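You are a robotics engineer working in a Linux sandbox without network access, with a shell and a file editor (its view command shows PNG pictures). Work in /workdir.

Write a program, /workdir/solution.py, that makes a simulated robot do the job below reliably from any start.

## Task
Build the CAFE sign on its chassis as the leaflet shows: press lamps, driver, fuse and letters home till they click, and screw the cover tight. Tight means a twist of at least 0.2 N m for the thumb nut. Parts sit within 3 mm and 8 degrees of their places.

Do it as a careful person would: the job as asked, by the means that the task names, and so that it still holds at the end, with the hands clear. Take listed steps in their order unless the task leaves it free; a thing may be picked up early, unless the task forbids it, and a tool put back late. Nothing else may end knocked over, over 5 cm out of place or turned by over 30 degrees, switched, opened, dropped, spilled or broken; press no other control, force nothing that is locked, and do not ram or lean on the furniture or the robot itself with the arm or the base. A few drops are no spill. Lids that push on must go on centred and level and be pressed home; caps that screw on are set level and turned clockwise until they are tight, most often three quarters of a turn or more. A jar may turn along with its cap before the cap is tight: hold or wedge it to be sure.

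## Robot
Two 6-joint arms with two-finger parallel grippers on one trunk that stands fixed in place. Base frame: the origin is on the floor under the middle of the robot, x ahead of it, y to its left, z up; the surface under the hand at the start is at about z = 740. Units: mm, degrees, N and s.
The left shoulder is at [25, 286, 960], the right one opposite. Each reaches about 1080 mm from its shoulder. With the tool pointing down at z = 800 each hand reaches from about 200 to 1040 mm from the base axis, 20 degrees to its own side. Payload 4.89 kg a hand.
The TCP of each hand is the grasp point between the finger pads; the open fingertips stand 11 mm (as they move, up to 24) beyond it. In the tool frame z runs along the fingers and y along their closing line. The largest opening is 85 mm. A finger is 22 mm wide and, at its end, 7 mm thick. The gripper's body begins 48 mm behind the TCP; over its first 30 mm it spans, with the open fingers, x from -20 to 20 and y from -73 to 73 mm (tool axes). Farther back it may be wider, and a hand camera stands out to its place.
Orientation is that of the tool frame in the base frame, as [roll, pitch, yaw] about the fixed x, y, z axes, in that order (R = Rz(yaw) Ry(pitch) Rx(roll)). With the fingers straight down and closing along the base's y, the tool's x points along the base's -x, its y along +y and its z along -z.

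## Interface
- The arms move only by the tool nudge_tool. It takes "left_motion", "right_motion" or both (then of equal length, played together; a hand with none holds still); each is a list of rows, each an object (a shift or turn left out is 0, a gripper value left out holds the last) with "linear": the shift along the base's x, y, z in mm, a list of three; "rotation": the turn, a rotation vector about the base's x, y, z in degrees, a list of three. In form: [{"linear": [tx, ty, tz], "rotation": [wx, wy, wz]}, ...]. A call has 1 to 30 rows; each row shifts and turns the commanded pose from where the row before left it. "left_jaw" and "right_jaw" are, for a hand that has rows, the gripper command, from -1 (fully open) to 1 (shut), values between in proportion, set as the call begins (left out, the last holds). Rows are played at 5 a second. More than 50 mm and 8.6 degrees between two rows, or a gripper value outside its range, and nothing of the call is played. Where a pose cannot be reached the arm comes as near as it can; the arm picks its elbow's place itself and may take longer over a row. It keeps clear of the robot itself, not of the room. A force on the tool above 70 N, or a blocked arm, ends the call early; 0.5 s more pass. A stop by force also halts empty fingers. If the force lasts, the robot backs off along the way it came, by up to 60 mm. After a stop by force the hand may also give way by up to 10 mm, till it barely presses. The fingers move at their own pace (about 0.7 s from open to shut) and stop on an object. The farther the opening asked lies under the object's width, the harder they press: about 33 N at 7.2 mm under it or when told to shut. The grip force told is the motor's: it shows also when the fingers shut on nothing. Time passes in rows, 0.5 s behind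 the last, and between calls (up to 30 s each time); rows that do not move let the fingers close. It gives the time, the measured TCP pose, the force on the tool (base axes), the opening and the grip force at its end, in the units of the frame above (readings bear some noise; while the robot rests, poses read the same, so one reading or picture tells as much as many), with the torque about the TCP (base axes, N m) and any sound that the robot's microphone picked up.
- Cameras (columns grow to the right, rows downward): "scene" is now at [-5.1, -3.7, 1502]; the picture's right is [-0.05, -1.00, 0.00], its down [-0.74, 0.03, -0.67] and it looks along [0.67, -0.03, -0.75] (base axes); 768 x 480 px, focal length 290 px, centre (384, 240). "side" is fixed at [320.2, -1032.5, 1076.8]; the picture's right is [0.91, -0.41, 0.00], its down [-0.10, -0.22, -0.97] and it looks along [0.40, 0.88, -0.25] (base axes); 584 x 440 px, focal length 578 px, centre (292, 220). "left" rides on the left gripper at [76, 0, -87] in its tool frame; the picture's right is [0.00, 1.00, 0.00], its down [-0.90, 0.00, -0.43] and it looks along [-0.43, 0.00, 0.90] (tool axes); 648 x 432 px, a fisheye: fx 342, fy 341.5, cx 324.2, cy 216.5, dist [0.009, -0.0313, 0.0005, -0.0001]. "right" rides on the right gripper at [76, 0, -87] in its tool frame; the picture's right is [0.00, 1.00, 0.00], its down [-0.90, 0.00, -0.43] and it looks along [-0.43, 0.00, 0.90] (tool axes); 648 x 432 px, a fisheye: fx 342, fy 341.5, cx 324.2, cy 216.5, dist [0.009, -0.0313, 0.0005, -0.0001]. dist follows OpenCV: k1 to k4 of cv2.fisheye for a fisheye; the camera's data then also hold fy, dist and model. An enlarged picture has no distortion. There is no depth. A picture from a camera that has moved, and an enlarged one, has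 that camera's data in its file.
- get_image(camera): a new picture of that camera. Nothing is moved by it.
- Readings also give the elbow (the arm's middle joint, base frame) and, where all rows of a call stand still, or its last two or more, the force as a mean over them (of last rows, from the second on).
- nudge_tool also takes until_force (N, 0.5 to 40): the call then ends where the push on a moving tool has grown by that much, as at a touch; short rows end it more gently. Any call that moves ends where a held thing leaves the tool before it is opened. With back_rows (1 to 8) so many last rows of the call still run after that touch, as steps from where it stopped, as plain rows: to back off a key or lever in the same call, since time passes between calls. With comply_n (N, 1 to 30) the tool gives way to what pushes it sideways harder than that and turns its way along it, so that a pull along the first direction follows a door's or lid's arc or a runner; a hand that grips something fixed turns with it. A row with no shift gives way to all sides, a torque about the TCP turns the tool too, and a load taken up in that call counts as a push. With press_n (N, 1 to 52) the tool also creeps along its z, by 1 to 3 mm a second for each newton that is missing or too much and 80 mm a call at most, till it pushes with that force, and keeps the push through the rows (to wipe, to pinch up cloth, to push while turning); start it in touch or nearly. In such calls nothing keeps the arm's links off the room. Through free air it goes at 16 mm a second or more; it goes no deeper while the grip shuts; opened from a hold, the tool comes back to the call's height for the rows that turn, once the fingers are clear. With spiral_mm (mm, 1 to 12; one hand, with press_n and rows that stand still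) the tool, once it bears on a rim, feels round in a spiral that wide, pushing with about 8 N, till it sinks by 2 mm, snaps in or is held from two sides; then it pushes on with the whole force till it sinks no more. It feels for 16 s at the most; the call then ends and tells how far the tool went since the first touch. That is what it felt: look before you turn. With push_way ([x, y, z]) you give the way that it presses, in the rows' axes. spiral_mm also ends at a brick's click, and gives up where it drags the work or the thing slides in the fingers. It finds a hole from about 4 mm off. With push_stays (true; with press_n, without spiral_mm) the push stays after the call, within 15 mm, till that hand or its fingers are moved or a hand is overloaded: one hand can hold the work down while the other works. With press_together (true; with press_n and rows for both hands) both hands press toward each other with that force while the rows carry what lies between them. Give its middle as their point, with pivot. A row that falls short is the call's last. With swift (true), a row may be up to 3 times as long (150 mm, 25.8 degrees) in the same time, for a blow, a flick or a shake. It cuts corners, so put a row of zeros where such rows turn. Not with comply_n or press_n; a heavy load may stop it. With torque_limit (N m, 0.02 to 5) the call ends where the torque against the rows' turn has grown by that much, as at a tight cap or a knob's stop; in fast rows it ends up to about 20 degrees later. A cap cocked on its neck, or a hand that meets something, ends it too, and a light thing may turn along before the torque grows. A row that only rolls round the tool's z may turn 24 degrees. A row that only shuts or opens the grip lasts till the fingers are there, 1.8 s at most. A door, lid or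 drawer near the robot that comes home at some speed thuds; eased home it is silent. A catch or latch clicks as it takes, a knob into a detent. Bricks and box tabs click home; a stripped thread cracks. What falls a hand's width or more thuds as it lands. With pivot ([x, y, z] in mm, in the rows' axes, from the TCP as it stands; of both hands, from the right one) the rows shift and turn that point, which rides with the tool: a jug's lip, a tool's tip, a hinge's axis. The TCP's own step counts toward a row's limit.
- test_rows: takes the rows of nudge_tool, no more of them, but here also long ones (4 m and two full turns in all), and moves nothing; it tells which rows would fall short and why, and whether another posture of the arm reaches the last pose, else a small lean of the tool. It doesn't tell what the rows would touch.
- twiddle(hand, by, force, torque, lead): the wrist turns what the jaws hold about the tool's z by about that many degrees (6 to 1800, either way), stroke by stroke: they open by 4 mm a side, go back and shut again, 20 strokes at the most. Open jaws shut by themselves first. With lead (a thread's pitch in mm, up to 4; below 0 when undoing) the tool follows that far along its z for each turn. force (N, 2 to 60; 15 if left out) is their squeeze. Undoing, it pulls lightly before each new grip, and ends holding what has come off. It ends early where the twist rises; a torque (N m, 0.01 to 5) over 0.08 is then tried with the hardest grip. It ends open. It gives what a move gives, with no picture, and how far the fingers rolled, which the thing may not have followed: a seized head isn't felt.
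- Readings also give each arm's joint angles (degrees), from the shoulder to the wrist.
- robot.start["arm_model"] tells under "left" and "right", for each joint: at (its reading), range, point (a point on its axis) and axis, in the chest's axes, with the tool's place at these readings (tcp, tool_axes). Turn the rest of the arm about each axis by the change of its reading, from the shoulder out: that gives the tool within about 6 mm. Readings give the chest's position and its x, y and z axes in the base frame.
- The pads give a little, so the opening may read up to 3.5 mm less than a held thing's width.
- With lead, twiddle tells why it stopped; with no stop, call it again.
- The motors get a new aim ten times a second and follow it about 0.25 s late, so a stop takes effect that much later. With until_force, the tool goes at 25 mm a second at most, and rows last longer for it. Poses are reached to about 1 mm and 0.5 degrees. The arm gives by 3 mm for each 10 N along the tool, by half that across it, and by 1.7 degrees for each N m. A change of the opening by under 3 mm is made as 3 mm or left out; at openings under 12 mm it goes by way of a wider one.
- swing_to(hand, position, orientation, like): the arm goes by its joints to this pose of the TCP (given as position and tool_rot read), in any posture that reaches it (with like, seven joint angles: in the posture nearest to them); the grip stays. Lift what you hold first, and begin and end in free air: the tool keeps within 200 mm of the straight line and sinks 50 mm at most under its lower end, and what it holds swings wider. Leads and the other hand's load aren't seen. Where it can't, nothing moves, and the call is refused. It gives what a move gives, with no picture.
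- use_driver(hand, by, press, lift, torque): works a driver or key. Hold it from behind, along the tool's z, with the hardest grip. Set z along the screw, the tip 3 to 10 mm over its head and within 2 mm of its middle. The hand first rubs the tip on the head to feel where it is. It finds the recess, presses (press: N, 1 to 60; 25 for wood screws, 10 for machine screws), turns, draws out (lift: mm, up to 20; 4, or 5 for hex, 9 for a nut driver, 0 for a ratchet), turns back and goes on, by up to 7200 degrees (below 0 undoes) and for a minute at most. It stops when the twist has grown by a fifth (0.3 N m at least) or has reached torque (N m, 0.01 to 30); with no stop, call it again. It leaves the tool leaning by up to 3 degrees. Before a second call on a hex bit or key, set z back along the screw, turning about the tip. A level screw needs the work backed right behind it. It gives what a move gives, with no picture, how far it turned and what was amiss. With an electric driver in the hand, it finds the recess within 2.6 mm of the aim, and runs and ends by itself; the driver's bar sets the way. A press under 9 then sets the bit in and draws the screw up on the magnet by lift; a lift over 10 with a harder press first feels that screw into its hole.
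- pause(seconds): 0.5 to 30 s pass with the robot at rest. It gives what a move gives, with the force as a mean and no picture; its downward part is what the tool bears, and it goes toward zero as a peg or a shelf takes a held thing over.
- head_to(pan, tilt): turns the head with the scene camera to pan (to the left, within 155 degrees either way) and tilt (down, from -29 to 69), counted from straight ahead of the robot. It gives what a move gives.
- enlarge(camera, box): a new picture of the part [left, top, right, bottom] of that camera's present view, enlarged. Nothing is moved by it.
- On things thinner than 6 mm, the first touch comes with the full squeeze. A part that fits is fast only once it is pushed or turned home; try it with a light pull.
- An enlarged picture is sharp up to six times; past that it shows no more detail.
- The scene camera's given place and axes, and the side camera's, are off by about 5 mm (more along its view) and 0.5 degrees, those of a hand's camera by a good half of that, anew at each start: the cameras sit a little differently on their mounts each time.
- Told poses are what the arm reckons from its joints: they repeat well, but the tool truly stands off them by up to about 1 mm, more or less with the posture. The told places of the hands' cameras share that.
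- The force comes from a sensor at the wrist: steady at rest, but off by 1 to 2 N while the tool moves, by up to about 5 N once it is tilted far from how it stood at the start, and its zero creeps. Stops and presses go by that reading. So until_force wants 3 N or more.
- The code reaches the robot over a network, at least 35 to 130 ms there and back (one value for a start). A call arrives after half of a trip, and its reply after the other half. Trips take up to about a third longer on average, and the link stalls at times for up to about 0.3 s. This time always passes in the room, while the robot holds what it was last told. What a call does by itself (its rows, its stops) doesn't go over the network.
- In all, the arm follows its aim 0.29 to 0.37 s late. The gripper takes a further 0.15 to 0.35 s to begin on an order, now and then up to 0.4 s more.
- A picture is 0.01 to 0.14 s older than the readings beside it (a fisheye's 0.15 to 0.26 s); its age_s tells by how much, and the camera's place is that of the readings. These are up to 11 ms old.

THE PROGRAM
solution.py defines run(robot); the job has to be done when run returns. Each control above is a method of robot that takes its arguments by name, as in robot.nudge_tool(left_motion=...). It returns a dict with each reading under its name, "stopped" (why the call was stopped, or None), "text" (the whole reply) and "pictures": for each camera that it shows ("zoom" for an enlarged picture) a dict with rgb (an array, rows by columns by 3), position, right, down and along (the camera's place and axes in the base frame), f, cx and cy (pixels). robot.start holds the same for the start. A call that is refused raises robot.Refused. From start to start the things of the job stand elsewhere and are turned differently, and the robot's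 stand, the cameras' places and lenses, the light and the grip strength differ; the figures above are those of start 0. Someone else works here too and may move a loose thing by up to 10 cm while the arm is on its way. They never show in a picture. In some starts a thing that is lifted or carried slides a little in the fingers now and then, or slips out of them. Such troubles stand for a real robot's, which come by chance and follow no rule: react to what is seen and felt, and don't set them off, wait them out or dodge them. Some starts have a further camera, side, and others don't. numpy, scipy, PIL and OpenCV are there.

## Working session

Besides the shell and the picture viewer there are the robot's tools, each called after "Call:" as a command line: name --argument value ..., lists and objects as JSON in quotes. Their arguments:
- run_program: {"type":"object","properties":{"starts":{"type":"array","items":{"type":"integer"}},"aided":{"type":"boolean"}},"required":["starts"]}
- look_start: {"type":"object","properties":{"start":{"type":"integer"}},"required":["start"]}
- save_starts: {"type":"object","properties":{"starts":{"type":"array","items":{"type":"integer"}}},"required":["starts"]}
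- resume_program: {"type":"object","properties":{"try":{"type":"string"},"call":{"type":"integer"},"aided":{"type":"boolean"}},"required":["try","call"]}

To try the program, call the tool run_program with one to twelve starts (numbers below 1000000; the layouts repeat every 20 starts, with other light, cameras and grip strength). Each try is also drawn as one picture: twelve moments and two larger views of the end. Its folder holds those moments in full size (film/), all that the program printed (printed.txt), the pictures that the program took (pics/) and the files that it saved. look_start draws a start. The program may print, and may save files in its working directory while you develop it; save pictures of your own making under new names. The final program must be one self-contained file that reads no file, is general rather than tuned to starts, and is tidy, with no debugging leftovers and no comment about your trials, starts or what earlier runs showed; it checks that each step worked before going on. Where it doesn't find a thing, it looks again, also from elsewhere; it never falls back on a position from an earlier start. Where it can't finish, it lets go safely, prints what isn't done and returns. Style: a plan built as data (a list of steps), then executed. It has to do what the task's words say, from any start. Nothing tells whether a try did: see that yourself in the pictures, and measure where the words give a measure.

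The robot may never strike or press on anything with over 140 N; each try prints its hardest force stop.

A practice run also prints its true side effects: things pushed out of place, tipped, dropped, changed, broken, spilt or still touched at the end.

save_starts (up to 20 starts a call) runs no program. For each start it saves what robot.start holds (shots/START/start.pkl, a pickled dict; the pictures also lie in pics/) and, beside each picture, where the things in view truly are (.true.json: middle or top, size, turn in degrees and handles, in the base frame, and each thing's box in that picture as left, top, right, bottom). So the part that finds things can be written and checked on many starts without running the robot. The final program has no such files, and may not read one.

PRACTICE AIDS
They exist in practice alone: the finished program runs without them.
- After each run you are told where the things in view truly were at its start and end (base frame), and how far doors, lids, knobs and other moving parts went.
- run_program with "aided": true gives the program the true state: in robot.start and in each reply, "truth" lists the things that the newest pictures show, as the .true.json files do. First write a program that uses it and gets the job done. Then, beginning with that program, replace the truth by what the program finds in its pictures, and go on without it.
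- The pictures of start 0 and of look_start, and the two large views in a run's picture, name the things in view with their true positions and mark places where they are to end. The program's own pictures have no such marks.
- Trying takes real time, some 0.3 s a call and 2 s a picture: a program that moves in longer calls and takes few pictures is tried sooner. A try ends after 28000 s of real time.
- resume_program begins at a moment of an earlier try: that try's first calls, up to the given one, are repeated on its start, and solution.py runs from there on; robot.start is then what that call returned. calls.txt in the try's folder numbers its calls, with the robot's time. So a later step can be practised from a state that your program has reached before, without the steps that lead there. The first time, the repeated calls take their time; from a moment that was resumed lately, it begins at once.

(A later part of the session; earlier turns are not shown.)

```bash
cd /workdir; ls; cat build.sh; wc -l src/*.py devsrc/*.py; cat src/00* 2>/dev/null; cat src/10_geometry.py src/20_models.py
```

```text
__pycache__
an.py
build.sh
core.py
dev.py
devsrc
dv.py
he0.pkl
lay.py
lg.sh
lock
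mont.py
parts.pkl
pics
runs
shots
solution.py
src
start0
t1.py
t10.py
t11.py
t12.py
t2.py
t3.py
t4.py
t5.py
t6.py
t7.py
t8.py
t9.py
touches.py
tri.py
v
cd /workdir; cat src/*.py devsrc/log.py > core.py
[ -n "$1" ] && cat core.py devsrc/$1.py > solution.py
rm -rf lock/*
true
  138 src/10_geometry.py
  157 src/20_models.py
  172 src/30_vision.py
  203 src/35_search.py
  195 src/40_arms.py
  189 src/50_planning.py
  363 src/60_job.py
   18 src/90_plan.py
    7 devsrc/full.py
   73 devsrc/log.py
   20 devsrc/run1.py
 1535 total
"""Builds the CAFE sign: lamps, driver, fuse, collars, letters, cover, thumb nuts.

The head camera surveys the table, the hand cameras measure each part and the
chassis just before they meet, and touch and sound confirm that a part is home.
Units are mm, degrees, N and s; poses are 4 x 4 matrices in the base frame.
"""
from dataclasses import dataclass, replace
from functools import cache, cached_property

import cv2
import numpy as np
from scipy import fft, ndimage, stats
from scipy.spatial.transform import Rotation

TABLE = 740.0


class Trouble(Exception):
    """A step did not work out; it may be tried again."""


# ---------------------------------------------------------------- geometry

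def frame(x=0.0, y=0.0, z=0.0, yaw=0.0, pitch=0.0, roll=0.0):
    pose = np.eye(4)
    pose[:3, :3] = Rotation.from_euler("xyz", [roll, pitch, yaw], degrees=True).as_matrix()
    pose[:3, 3] = x, y, z
    return pose


def shifted(pose, x=0.0, y=0.0, z=0.0):
    """The pose moved along the base's axes."""
    moved = pose.copy()
    moved[:3, 3] += x, y, z
    return moved


def apply(pose, points):
    return np.asarray(points, float) @ pose[:3, :3].T + pose[:3, 3]


def inverse(pose):
    return np.linalg.inv(pose)


def yaw_of(pose):
    """The turn about the vertical, read from the y axis so that pitch does not matter."""
    return np.degrees(np.arctan2(-pose[0, 1], pose[1, 1]))


def wrap(angle, period=360.0):
    return (angle + period / 2) % period - period / 2


def level(pose):
    """The pose set upright on the table."""
    return frame(pose[0, 3], pose[1, 3], TABLE, yaw_of(pose))


def apart(a, b):
    """The distance of two poses, seen from above."""
    return float(np.hypot(*(a[:2, 3] - b[:2, 3])))


class Solid:
    """An upright convex prism of one colour, with edges rounded by `bevel`."""

    def __init__(self, outline, z0, z1, colour=None, bevel=0.0, traced=True):
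        self.outline = np.array(outline, float)
        self.z0, self.z1, self.colour, self.bevel, self.traced = z0, z1, colour, bevel, traced
        sides = np.roll(self.outline, -1, 0) - self.outline
        self.normals = np.c_[sides[:, 1], -sides[:, 0]] / np.hypot(*sides.T)[:, None]
        self.planes = np.vstack([np.c_[self.normals, np.zeros(len(sides))], [[0, 0, 1], [0, 0, -1]]])
        self.limits = np.r_[np.sum(self.normals * self.outline, 1), z1, -z0]
        self.corners = np.vstack([np.c_[self.outline, np.full(len(sides), z)] for z in (z0, z1)])

    def placed(self, pose):
        """A copy that is shifted, and turned about the vertical."""
        outline = self.outline @ pose[:2, :2].T + pose[:2, 3]
        return Solid(outline, self.z0 + pose[2, 3], self.z1 + pose[2, 3], self.colour, self.bevel, self.traced)

    def distance(self, points):
        """How far the points are outside, at least."""
        return np.max(points @ self.planes.T - self.limits, axis=-1)

    def crossed(self, points, rays, grow, start):
        """Which of the lines from the points, from `start` on, pass through."""
        room = self.limits + grow - points @ self.planes.T
        pace = rays @ self.planes.T
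        at = room / np.where(np.abs(pace) < 1e-9, 1e-9, pace)
        enter = np.max(np.where(pace < -1e-9, at, -np.inf), axis=1)
        leave = np.min(np.where(pace < -1e-9, np.inf, at), axis=1)
        return np.maximum(enter, start) < leave

    def silhouette(self, eye, spacing):
        """Points on the sharp core's outline as seen from `eye`, with their edges' directions."""
        before = np.roll(self.normals, 1, 0)
        mitre = (self.normals + before) / (1 + np.sum(self.normals * before, 1))[:, None]
        core = self.outline - self.bevel * mitre
        low, high = self.z0 + self.bevel, self.z1 - self.bevel
        facing = np.sum((eye[:2] - core) * self.normals, 1) > 0
        edges = []
        for i, (a, b) in enumerate(zip(core, np.roll(core, -1, 0))):
            z = low if facing[i] else high
            edges.append(([*a, z], [*b, z]))
            if facing[i] != facing[i - 1] and high - low > spacing:
                edges.append(([*a, low], [*a, high]) if facing[i - 1] else ([*a, high], [*a, low]))
        points, directions = [], []
        for a, b in np.array(edges):
            length = np.linalg.norm(b - a)
            count = max(1, int(length / spacing))
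            points.append(a + (np.arange(count)[:, None] + 0.5) / count * (b - a))
            directions.append(np.tile((b - a) / length, (count, 1)))
        return np.vstack(points), np.vstack(directions)


def box(x, y, length, width, z0, z1, colour=None, **more):
    corners = np.array([[1, 1], [-1, 1], [-1, -1], [1, -1]]) * [length / 2, width / 2]
    return Solid(corners + [x, y], z0, z1, colour, **more)


def disc(x, y, radius, z0, z1, colour=None, sides=24, **more):
    """A regular prism; `radius` is measured to its flats."""
    angles = (np.arange(sides) + 0.5) * 2 * np.pi / sides
    ring = np.c_[np.cos(angles), np.sin(angles)] * radius / np.cos(np.pi / sides)
    return Solid(ring + [x, y], z0, z1, colour, **more)


def stroke(points, width, z0, z1, colour):
    """A round-ended line through the points, as one solid for each stretch."""
    solids = []
    for a, b in zip(np.array(points[:-1], float), np.array(points[1:], float)):
        angles = np.arctan2(*(b - a)[::-1]) + np.linspace(-np.pi / 2, np.pi / 2, 6)
        cap = np.c_[np.cos(angles), np.sin(angles)] * width / 2
        solids.append(Solid(np.vstack([b + cap, a - cap]), z0, z1, colour, traced=False))
    return solids


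# ---------------------------------------------------------------- the kit
# A part's frame lies at the middle of its foot. The chassis's x runs the way
# the sign reads, its y from the cover to the letters, and its z = 0 is the table.

DECK = 22.0
BAYS = (-108.0, -36.0, 36.0, 108.0)
BAY_Y, SERVICE_Y = 31.0, -41.0
STUDS = (-52.0, 52.0)
DRIVER_X, FUSE_X = -16.0, 29.0


def chassis_solids():
    solids = [box(0, 0, 310, 138, 0, DECK, "grey", bevel=1.0),
              disc(FUSE_X, SERVICE_Y, 10.5, DECK, DECK + 8, "black")]
    for side in (-1, 1):
        solids.append(box(DRIVER_X + side * 27.2, SERVICE_Y, 0.8, 28, DECK, DECK, "black"))
        solids.append(box(DRIVER_X, SERVICE_Y + side * 14.2, 54, 0.8, DECK, DECK, "black"))
        solids.append(disc(side * STUDS[1], SERVICE_Y, 2.5, DECK, 64, "grey", sides=8, traced=False))
    for x in BAYS:
        solids.append(box(x, BAY_Y, 47.3, 47.3, DECK, DECK + 4, "white", traced=False))
        for side in (-1, 1):
            solids.append(box(x + side * 20.3, BAY_Y, 3, 8, DECK, 44, "white", traced=False))
    return solids


def letter_solids(colour, strokes):
    solids = [box(0, 0, 47.4, 47.4, 0, 6, colour, traced=False), box(0, 0, 54, 54, 6, 18, colour, bevel=0.8)]
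    return solids + [piece for line in strokes for piece in stroke(line, 10.3, 18, 20, "white")]


def collar_solids():
    return [wall for side in (-25.5, 25.5) for wall in (box(side, 0, 3, 54, 0, 28, "black", bevel=0.3),
                                                        box(0, side, 54, 3, 0, 28, "black", bevel=0.3))]


def cover_solids():
    vents = [box(x, 0, 3, 26, 28, 28, "black") for x in range(-24, 25, 8)]
    holes = [disc(x, 0, 3, 28, 28, "black", sides=12) for x in STUDS]
    return [box(0, 0, 134, 44, 0, 28, "slate")] + vents + holes


@dataclass(eq=False)
class Kind:
    """A sort of part: its looks, how it is gripped and how it goes in."""
    name: str
    count: int
    solids: list
    period: int          # it fits the same after this turn; 0 if it is round
    grips: dict          # turn of the tool against the part -> width between the fingers
    grip_height: float   # of the fingertips over the part's foot
    lead: float          # height over its seat down to which it touches nothing
    rim: float           # height over its seat at which a badly aimed part comes to rest
    push: float          # the force that brings it in
    clicks: bool = False

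    @cached_property
    def height(self):
        return max(solid.z1 for solid in self.solids)

    @cached_property
    def paints(self):
        return {solid.colour for solid in self.solids} - {None}

    @cached_property
    def radius(self):
        return max(np.hypot(*solid.outline.T).max() for solid in self.solids)

    @cached_property
    def bulk(self):
        """One solid that takes in the whole part."""
        points = np.vstack([solid.outline for solid in self.solids]).astype(np.float32)
        return Solid(cv2.convexHull(points)[:, 0], 0, self.height)


def square_grips(width, length=None):
    return {0: width, 180: width} | ({90: length, 270: length} if length else {})


def round_grips(width, step):
    return {turn: width for turn in range(0, 360, step)}


def letter(name, colour, strokes):
    return Kind(name, 1, letter_solids(colour, strokes), 360, square_grips(54, 54), 8.5, 11, 6, 28, clicks=True)


C_ARC = [(3.5 + 15 * np.cos(a), 15 * np.sin(a)) for a in np.radians(np.linspace(52, 308, 9))]
LETTERS = (
    letter("letter C", "red", [C_ARC]),
    letter("letter A", "yellow", [[(-15, -15), (0, 15), (15, -15)], [(-9, -6), (9, -6)]]),
    letter("letter F", "green", [[(-10.5, -15), (-10.5, 15), (10.5, 15)], [(-10.5, 0), (5, 0)]]),
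    letter("letter E", "blue", [[(11, -15), (-11, -15), (-11, 15), (11, 15)], [(-11, 0), (5, 0)]]),
)
CHASSIS = Kind("chassis", 1, chassis_solids(), 360, {}, 0, 0, 0, 0)
COVER = Kind("cover", 1, cover_solids(), 180, square_grips(44), 14, 47, 14, 10)
COLLAR = Kind("collar", 4, collar_solids(), 90, square_grips(54, 54), 13, 27, 4, 9)
DRIVER = Kind("driver", 1, [box(0, 0, 52, 26, 0, 18, "black", bevel=0.8),
                            box(5.2, 0, 34.4, 20.4, 18, 18, "white"),
                            box(-21, 0, 10.4, 26.4, 9, 19, "orange", bevel=0.8)],
              360, square_grips(26, 52), 4, 14, 8, 20, clicks=True)
LAMP = Kind("lamp", 4, [box(0, 0, 27.4, 23.4, 0, 10, "green", bevel=0.8),
                        box(0, 0, 28, 24, 10, 13, "white", bevel=0.8),
                        disc(0, 0, 6.9, 13, 13.6, "lemon")],
            180, square_grips(24, 28), 3.5, 13, 7.5, 22, clicks=True)
NUT = Kind("nut", 2, [disc(0, 0, 7, 0, 7, "brass", traced=False),
                      disc(0, 0, 12.07, 7, 18, "brass", sides=12),
                      disc(0, 0, 2.75, 18, 18, "black", sides=12)],
           30, round_grips(24, 30), 6, 19, 14, 8)
FUSE = Kind("fuse", 1, [disc(0, 0, 7, 0, 6, traced=False), disc(0, 0, 7, 6, 23, "red", bevel=0.8)],
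            0, round_grips(14, 30), 11, 14, 8, 18, clicks=True)
HOLDER = Kind("fuse holder", 1, [disc(0, 0, 10.5, 0, 8, "black")], 0,
              {turn: 21 for turn in (0, 30, 150, 180, 210, 330)}, 2.5, 0, 0, 0)
PARTS = (COVER, *LETTERS, COLLAR, DRIVER, LAMP, NUT, FUSE)


@dataclass(eq=False)
class Thing:
    kind: Kind
    pose: np.ndarray
    score: float = 1.0

    @property
    def body(self):
        return [(solid, self.pose) for solid in self.kind.solids]


def fingertip(opening):
    """How far the fingertips stand beyond the TCP; the fingers swing on links as they shut."""
    return np.sqrt(57.5 ** 2 - (opening / 2 - 5.7) ** 2) - 33.5


@cache
def hand_solids(opening):
    """The hand in the tool's frame: wrist, camera and its counterweight, then body, fingers and knuckles."""
    tip, half = fingertip(opening), opening / 2
    solids = [box(0, 0, 78, 78, -300, -78), box(76, 0, 64, 34, -130, -76), box(-45, 0, 24, 40, -128, -82),
              box(0, 0, 40, 146, -95, -48)]
    for side in (-1, 1):
        solids += [box(0, side * (half + 3.75), 22, 7.5, tip - 38, tip),
                   box(0, side * (half + 7), 22, 14, tip - 38, tip - 7),
                   box(0, side * (half + 16), 30, 32, -50, tip - 35)]
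    return solids


@cache
def hand_points(opening):
    """Points all over the hand's surface."""
    clouds = []
    for solid in hand_solids(opening):
        low, high = solid.corners.min(axis=0), solid.corners.max(axis=0)
        spacing = 6 if high[2] - low[2] < 100 else 20
        axes = [np.linspace(a, b, int((b - a) / spacing) + 2) for a, b in zip(low, high)]
        points = np.stack(np.meshgrid(*axes), axis=-1).reshape(-1, 3)
        clouds.append(points[solid.distance(points) > -0.01])
    return np.vstack(clouds)
```

```bash
cd /workdir; cat src/30_vision.py src/35_search.py
```

```text
# ---------------------------------------------------------------- vision

# Blends of red, green and blue in which a paint stands out from what lies around it.
KEYS = {
    "white": (0.2, 0.3, 0.5), "grey": (-0.7, 0, 1), "black": (-0.33, -0.33, -0.33), "slate": (-1, 0, 0.3),
    "red": (1, -1, 0), "yellow": (0.5, 0.5, -1), "green": (-1, 0.7, 0), "blue": (-1, 0, 1),
    "orange": (1, 0, -1), "lemon": (0.5, 0.5, -1), "brass": (0.3, 0.7, -1),
}


class View:
    """An enlarged picture with its pinhole camera; `mount` corrects the camera's told pose."""

    def __init__(self, picture, mount=np.eye(4)):
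        self.rgb = np.asarray(picture["rgb"], np.float32)
        self.focal, self.centre = picture["f"], np.array([picture["cx"], picture["cy"]]) - 0.5
        self.told = np.eye(4)
        axes = np.array([picture["right"], picture["down"], picture["along"]]).T
        self.told[:3, :3] = Rotation.from_matrix(axes).as_matrix()
        self.told[:3, 3] = picture["position"]
        self.pose = self.told @ mount

    @property
    def eye(self):
        return self.pose[:3, 3]

    def project(self, points, pose=None):
        local = apply(inverse(self.pose if pose is None else pose), points)
        return self.centre + self.focal * local[..., :2] / np.maximum(local[..., 2:], 1.0)

    def inside(self, pixels, margin=1.0):
        return np.all((pixels > margin) & (pixels < np.array(self.rgb.shape[1::-1]) - 1 - margin), axis=-1)

    def sample(self, pixels):
        pixels = np.asarray(pixels, np.float32)
        return cv2.remap(self.rgb, pixels, None, cv2.INTER_LINEAR, borderMode=cv2.BORDER_REPLICATE)

    def covered(self, body):
        """The pixels behind the body's (solid, pose) pairs."""
        mask = np.zeros(self.rgb.shape[:2], np.uint8)
        for solid, pose in body:
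            fill(mask, self.project(apply(pose, solid.corners)))
        return cv2.dilate(mask, np.ones((7, 7), np.uint8))


def fill(image, points, value=1):
    """Paints the convex hull of the points."""
    hull = cv2.convexHull(np.round(np.clip(points, -5000, 5000) * 16).astype(np.int32))
    cv2.fillConvexPoly(image, hull, value, shift=4)


def hidden(points, eye, body, grow, start):
    """Which points have one of the body's (solid, pose) pairs between them and the eye."""
    rays = (eye - points) / np.linalg.norm(eye - points, axis=1)[:, None]
    blocked = np.zeros(len(points), bool)
    for solid, pose in body:
        back = inverse(pose)
        blocked |= solid.crossed(apply(back, points), rays @ back[:3, :3].T, grow, start)
    return blocked


@dataclass
class Edges:
    """Points of a model's outline, and the lines of a picture on which they were found."""
    view: View
    points: np.ndarray
    normals: np.ndarray
    offsets: np.ndarray
    scale: np.ndarray    # mm for each pixel
    sought: int

    def errors(self, pose, camera=None):
        pixels = self.view.project(apply(pose, self.points), camera)
        return (np.sum(pixels * self.normals, 1) - self.offsets) * self.scale

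    def agreement(self, pose):
        """The share of the outline that lies on an edge."""
        return np.sum(np.abs(self.errors(pose)) < np.maximum(0.4, self.scale)) / self.sought


class Outline:
    """The part of a model's outline that a picture shows, in the model's frame."""

    def __init__(self, view, solids, pose, screens, spacing):
        self.view = view
        eye = apply(inverse(pose), view.eye)
        traced = [solid for solid in solids if solid.traced]
        pieces = [solid.silhouette(eye, spacing) for solid in traced]
        owners = np.repeat(np.array(traced), [len(points) for points, _ in pieces])
        points, directions = (np.vstack(column) for column in zip(*pieces))
        outward = np.cross(directions, eye - points)
        outward /= np.linalg.norm(outward, axis=1)[:, None]
        points += outward * np.array([[solid.bevel] for solid in owners])
        placed = apply(pose, points)
        clear = view.inside(view.project(placed), 6) & ~hidden(placed, view.eye, screens, 1.5, 3.0)
        beyond, colours = points + 0.8 * outward + [0, 0, 0.05], np.array([solid.colour for solid in owners])
        rays = (eye - beyond) / np.linalg.norm(eye - beyond, axis=1)[:, None]
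        for solid in solids:
            if solid.z1 > solid.z0:
                rows = np.nonzero(clear & (owners != solid))[0]
                start = np.where(colours[rows] == solid.colour, -40.0, 2.0)
                clear[rows] = ~solid.crossed(beyond[rows], rays[rows], 0.0, start)
        if clear.sum() < 12:
            raise Trouble("too little of the thing is in view")
        self.points, self.directions = points[clear], directions[clear]
        self.keys = np.array([KEYS[colour] for colour in colours[clear]])

    def trace(self, pose, reach):
        """Finds the picture's edge within `reach` mm of each point."""
        view, points = self.view, apply(pose, self.points)
        pixels = view.project(points)
        along = view.project(apply(pose, self.points + 0.1 * self.directions)) - pixels
        along /= np.linalg.norm(along, axis=1)[:, None] + 1e-9
        normals = np.c_[-along[:, 1], along[:, 0]]
        scale = apply(inverse(view.pose), points)[:, 2] / view.focal
        span = np.clip(reach / scale, 2.5, 60)
        steps = np.arange(-np.ceil(span.max()) - 3, np.ceil(span.max()) + 3.1, 0.5)
        lines = pixels[:, None] + steps[None, :, None] * normals[:, None]
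        colours = sum(view.sample(lines + aside * along[:, None]) for aside in (-2, -1, 0, 1, 2)) / 5
        drop = -2 * ndimage.gaussian_filter1d(np.einsum("nsc,nc->ns", colours, self.keys), 1.6, axis=1, order=1)
        peaks = (drop > np.roll(drop, 1, 1)) & (drop >= np.roll(drop, -1, 1)) & (np.abs(steps) <= span[:, None])
        best = np.argmax(np.where(peaks, drop * np.exp(-(steps / span[:, None]) ** 2), 0), axis=1)
        rows, best = np.arange(len(points)), best.clip(1, len(steps) - 2)
        left, top, right = (drop[rows, best + i] for i in (-1, 0, 1))
        found = peaks[rows, best] & (top > 2.5)
        place = steps[best] + 0.25 * (right - left) / np.maximum(2 * top - left - right, 1e-6)
        offsets = np.sum(pixels * normals, 1) + place
        return Edges(view, self.points[found], normals[found], offsets[found], scale[found], len(points))


def solve(errors, doubts, tolerance):
    """The changes, of about the given sizes, that best explain edges good to `tolerance` mm."""
    doubts = np.array(doubts, float)
    change = np.zeros(len(doubts))
    for _ in range(4):
        now = errors(change * doubts)
        slopes = np.array([errors((change + 0.01 * unit) * doubts) - now for unit in np.eye(len(doubts))]).T / 0.01
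        weights = 1 / (1 + (now / tolerance) ** 2) / (4 * tolerance) ** 2
        change -= np.linalg.solve(slopes.T * weights @ slopes + np.eye(len(doubts)), slopes.T @ (weights * now) + change)
    return change * doubts


def refine(view, solids, guess, doubts, reaches, screens=(), spacing=1.5):
    """Fits a pose to the picture's edges. Gives it with the share of the outline that agrees."""
    pose = guess
    for index, reach in enumerate(reaches):
        if index % 2 == 0:
            outline = Outline(view, solids, pose, screens, spacing)
        edges = outline.trace(pose, reach)
        pose = guess @ frame(*solve(lambda c: edges.errors(guess @ frame(*c)), doubts, reach / 5))
    return pose, edges.agreement(pose)


def calibrate(views, screens, solids, guess, doubts):
    """Fits a thing's place and turn on the table together with the mount of the camera that took the views.

    `doubts` has three entries for the thing and six for the mount."""
    pose = guess
    for reach in (12, 6, 3, 1.5, 0.8, 0.8):
        found = [Outline(view, solids, pose, screen, 2.5).trace(pose, reach) for view, screen in zip(views, screens)]

        def errors(change):
            moved, camera = guess @ frame(change[0], change[1], 0, change[2]), frame(*change[3:])
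            return np.concatenate([edges.errors(moved, edges.view.told @ camera) for edges in found])

        best = solve(errors, doubts, max(reach / 5, 0.3))
        pose, mount = guess @ frame(best[0], best[1], 0, best[2]), frame(*best[3:])
        for view in views:
            view.pose = view.told @ mount
    return pose, mount, np.mean([edges.agreement(pose) for edges in found])


# ---------------------------------------------------------------- finding things

LEAFLET_LEAN = 22.0
TABLE_COLOUR = np.array([160, 110, 78])
# Each paint from glare to shade, in a picture that is balanced to TABLE_COLOUR.
PAINTS = {
    "table": [(217, 153, 110), (91, 59, 39)],
    "white": [(320, 302, 293), (201, 188, 182), (160, 145, 135)],
    "grey": [(208, 197, 197), (132, 121, 121), (90, 77, 73)],
    "black": [(94, 88, 88), (55, 49, 48), (35, 25, 20), (14, 8, 4)],
    "slate": [(151, 151, 160), (85, 87, 97), (56, 49, 50)],
    "red": [(237, 126, 122), (217, 55, 48), (139, 33, 24), (89, 37, 25)],
    "yellow": [(279, 227, 108), (256, 187, 36), (168, 113, 15), (131, 87, 22)],
    "green": [(118, 171, 131), (53, 138, 80), (38, 70, 47), (40, 42, 25)],
    "blue": [(118, 146, 211), (54, 95, 177), (44, 59, 114), (53, 50, 67)],
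    "orange": [(275, 168, 107), (243, 129, 59), (184, 86, 35)],
    "lemon": [(273, 254, 176), (245, 207, 83)],
    "brass": [(290, 245, 120), (175, 132, 52), (122, 68, 17)],
}


def tone(colours):
    """Brightness and two hues, in steps of about one noticeable difference."""
    red, green, blue = np.moveaxis(np.log(np.asarray(colours, np.float32) + 10), -1, 0)
    return np.stack([(red + green + blue) / 0.6, (red - green) / 0.09, (blue - green) / 0.09], axis=-1)


def resemblance(tones, paint):
    stops = tone(PAINTS[paint])
    nearest = np.inf
    for a, b in zip(stops, stops[1:]):
        share = np.clip((tones - a) @ (b - a) / np.sum((b - a) ** 2), 0, 1)
        nearest = np.minimum(nearest, np.sum((tones - a - share[..., None] * (b - a)) ** 2, axis=-1))
    return 1 / (1 + (nearest / 2.5) ** 2)


def balanced(view, ground, covered):
    """The picture in the colours of PAINTS; most of the `ground` points have to be bare table."""
    pixels = view.project(ground)
    columns, rows = pixels[view.inside(pixels)].astype(int).T
    colours = view.rgb[rows, columns][covered[rows, columns] == 0]
    if len(colours) < 15:
        raise Trouble("the table is not in view")
    tones = tone(colours[::1 + len(colours) // 400])
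    alike = np.linalg.norm(tones[:, None] - tones, axis=-1) < 1.2
    typical = colours[::1 + len(colours) // 400][alike[np.argmax(alike.sum(1))]]
    gain = TABLE_COLOUR / np.maximum(np.median(typical, axis=0), 1)
    return np.minimum(cv2.GaussianBlur(view.rgb, (0, 0), 0.7) * gain, 255 * gain.min()).astype(np.float32)


class Map:
    """Pictures from one place, laid flat on the table, with each cell's likeness to each paint."""

    def __init__(self, views, low, high, step, ground, screens=()):
        self.views, self.low, self.step, self.screens = views, np.array(low, float), step, screens
        xs, ys = np.meshgrid(np.arange(low[0], high[0], step), np.arange(low[1], high[1], step))
        self.grid = np.dstack([xs, ys, np.full(xs.shape, TABLE)])
        colours = np.zeros(self.grid.shape, np.float32)
        self.open = np.zeros(xs.shape, bool)
        for view in views:
            pixels, covered = view.project(self.grid).astype(np.float32), view.covered(screens)
            seen = view.inside(pixels) & (cv2.remap(covered, pixels, None, cv2.INTER_NEAREST) == 0)
            colours[seen] = cv2.remap(balanced(view, ground, covered), pixels, None, cv2.INTER_LINEAR)[seen]
            self.open |= seen
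        self.tones = tone(colours)
        self.known = {}

    def like(self, paint):
        """Each cell's likeness to the paint; cells that are hidden or explained tell nothing."""
        if paint not in self.known:
            self.known[paint] = resemblance(self.tones, paint)
        return np.where(self.open, self.known[paint], 0.3 if paint == "table" else 0.1).astype(np.float32)

    def cells(self, points):
        """Where the points appear on the map."""
        eye = self.views[0].eye
        flat = eye[:2] + (points[..., :2] - eye[:2]) * (eye[2] - TABLE) / (eye[2] - points[..., 2:])
        return (flat - self.low) / self.step

    def shows(self, thing):
        """Whether most of the thing would be seen, if it were there."""
        corners = np.vstack([apply(pose, solid.corners) for solid, pose in thing.body])
        columns, rows = self.cells(corners).T
        return ndimage.map_coordinates(self.open.astype(np.uint8), [rows, columns], order=0).mean() > 0.85

    def explain(self, body, margin=3.0):
        """Takes the body out of the search."""
        mask = np.zeros(self.open.shape, np.uint8)
        for solid, pose in body:
            fill(mask, self.cells(apply(pose, solid.corners)))
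        size = 2 * round(margin / self.step) + 1
        self.open &= cv2.dilate(mask, np.ones((size, size), np.uint8)) == 0

    def hunches(self, kind, count):
        """The places where the kind's larger patches of paint come together best."""
        paints = {solid.colour for solid in kind.solids if np.ptp(solid.outline, axis=0).max() > 8}
        blur = 0.45 * kind.radius / self.step / 2
        blend = np.prod([cv2.GaussianBlur(self.like(p)[::2, ::2], (0, 0), blur) for p in paints - {None}], axis=0)
        rows, columns = np.nonzero(blend == ndimage.maximum_filter(blend, int(2 * blur) + 3))
        best = np.argsort(-blend[rows, columns])[:count]
        eye, seen = self.views[0].eye, self.grid[2 * rows[best], 2 * columns[best], :2]
        return seen + (eye[:2] - seen) * 0.6 * min(kind.height, 28) / (eye[2] - TABLE)

    def template(self, kind, pose, corner, size):
        """How much each paint counts in each cell of a square, if the kind stands at the pose."""
        labels = np.zeros((size, size), np.uint8)
        codes = {paint: 1 + i for i, paint in enumerate([None, *PAINTS])}
        for solid in kind.solids:
            fill(labels, self.cells(apply(pose, solid.corners)) - corner, codes[solid.colour])
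        width = 2 * round(4 / self.step) + 1
        labels[(labels == 0) & (cv2.dilate(labels, np.ones((width, width), np.uint8)) > 0)] = codes["table"]
        areas = {paint: labels == codes[paint] for paint in kind.paints | {"table"}}
        roots = {paint: np.sqrt(area.sum() + 1) for paint, area in areas.items()}
        return {paint: area * np.float32(1 / roots[paint] / sum(roots.values())) for paint, area in areas.items()}

    def match(self, kind, place, reach):
        """The likeliest pose of the kind within `reach` of the place."""
        lean = np.hypot(*(place - self.views[0].eye[:2])) / (self.views[0].eye[2] - TABLE - kind.height)
        half = int((1.15 * kind.radius + lean * kind.height / 2 + 8) / self.step)
        slack = int(reach / self.step)
        corner = np.round(self.cells(np.r_[place, TABLE + kind.height / 2])) - half
        shape = (fft.next_fast_len(2 * (half + slack) + 1, real=True),) * 2
        move = np.array([[1, 0, slack - corner[0]], [0, 1, slack - corner[1]]], np.float32)
        spectra = {paint: fft.rfft2(cv2.warpAffine(self.like(paint), move, shape, borderValue=0.1))
                   for paint in kind.paints | {"table"}}
        best = Thing(kind, frame(*place, TABLE), 0.0)
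        for yaw in np.arange(0, max(kind.period, 1), np.clip(400 / kind.radius, 4, 10)):
            template = self.template(kind, frame(*place, TABLE, yaw), corner, 2 * half + 1)
            product = sum(spectra[paint] * fft.rfft2(weights, shape).conj() for paint, weights in template.items())
            _, score, _, cell = cv2.minMaxLoc(fft.irfft2(product, shape)[:2 * slack + 1, :2 * slack + 1])
            if score > best.score:
                best = Thing(kind, frame(*(place + (np.array(cell) - slack) * self.step), TABLE, yaw), score)
        return best

    def sharpen(self, thing):
        """Fits a matched thing to the edges in the picture that shows it best."""
        view = max(self.views, key=lambda v: -np.abs(v.project(thing.pose[:3, 3]) / v.rgb.shape[1::-1] - 0.5).max())
        doubts = [4, 4, 1e-3, 6 if thing.kind.period else 1e-3]
        try:
            thing.pose, _ = refine(view, thing.kind.solids, thing.pose, doubts, (4, 2.5, 1.5), self.screens)
        except Trouble:
            pass
        return thing

    def find(self, kind, count):
        """Up to `count` things of the kind, the likeliest first."""
        matches = [self.match(kind, place, 8 + 0.5 * kind.radius) for place in self.hunches(kind, count + 3)]
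        found = []
        for thing in sorted(matches, key=lambda match: -match.score):
            if len(found) < count and thing.score > 0.52 and all(apart(thing.pose, t.pose) > kind.radius for t in found):
                found.append(self.sharpen(thing))
                self.explain(thing.body)
        return found

    def patch(self, cells, width, share):
        """The hull of the patches that have this share of the largest one's area, without what is narrower than `width`."""
        size = int(width / self.step) | 1
        cells = cv2.morphologyEx(cells.astype(np.uint8), cv2.MORPH_OPEN, np.ones((size, size), np.uint8))
        outlines, _ = cv2.findContours(cells, cv2.RETR_EXTERNAL, cv2.CHAIN_APPROX_SIMPLE)
        hull = np.zeros(self.open.shape, np.uint8)
        if outlines:
            least = share * max(map(cv2.contourArea, outlines))
            fill(hull, np.vstack([outline[:, 0] for outline in outlines if cv2.contourArea(outline) >= least]))
        return hull > 0

    def depth(self, cells):
        """How far each cell lies inside the patch; below 0 if it is outside."""
        return (ndimage.distance_transform_edt(cells) - ndimage.distance_transform_edt(~cells)) * self.step


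class Room:
    """The table as the head sees it: its bare surface, the wall at its left end and the leaflet on it."""

    def __init__(self, survey):
        self.survey = survey
        lit = survey.tones[..., 0] > tone(0.6 * TABLE_COLOUR)[0]
        table = survey.patch((survey.like("table") > 0.6) & lit, 40, 0.2)
        if not table.any():
            raise Trouble("the table is not in view")
        self.inland = survey.depth(table)
        self.wall = np.percentile(np.max(np.where(table, survey.grid[..., 1], -np.inf), axis=0), 60)
        self.ground = survey.grid[(self.inland > 30) & (survey.like("table") > 0.6)][::37]
        self.leaflet = []
        survey.open &= self.inland > -30

    def find_leaflet(self):
        """Takes the largest white patch for the leaflet, which leans back from its lower edge."""
        survey = self.survey
        sheet = survey.patch(ndimage.binary_closing(survey.like("white") > 0.5, iterations=2), 6, 1.0)
        if sheet.sum() * survey.step ** 2 < 100 ** 2:
            return
        rows = np.nonzero(sheet.any(axis=1))[0]
        edge = survey.grid[rows, sheet[rows].argmax(axis=1), :2]
        slope, x, *_ = stats.siegelslopes(edge[::3, 0], edge[::3, 1])
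        foot = edge[np.abs(edge[:, 0] - x - slope * edge[:, 1]) < 6, 1]
        y = (foot.min() + foot.max()) / 2
        pose = frame(x + slope * y, y, TABLE, -np.degrees(np.arctan(slope)), LEAFLET_LEAN)
        self.leaflet = [(box(40, 0, 80, np.ptp(foot) + 10, -30, 330), pose)]
        sheet &= survey.grid[..., 0] > x + slope * survey.grid[..., 1]
        self.inland = np.minimum(self.inland, -survey.depth(sheet))
        survey.open &= self.inland > -30
```

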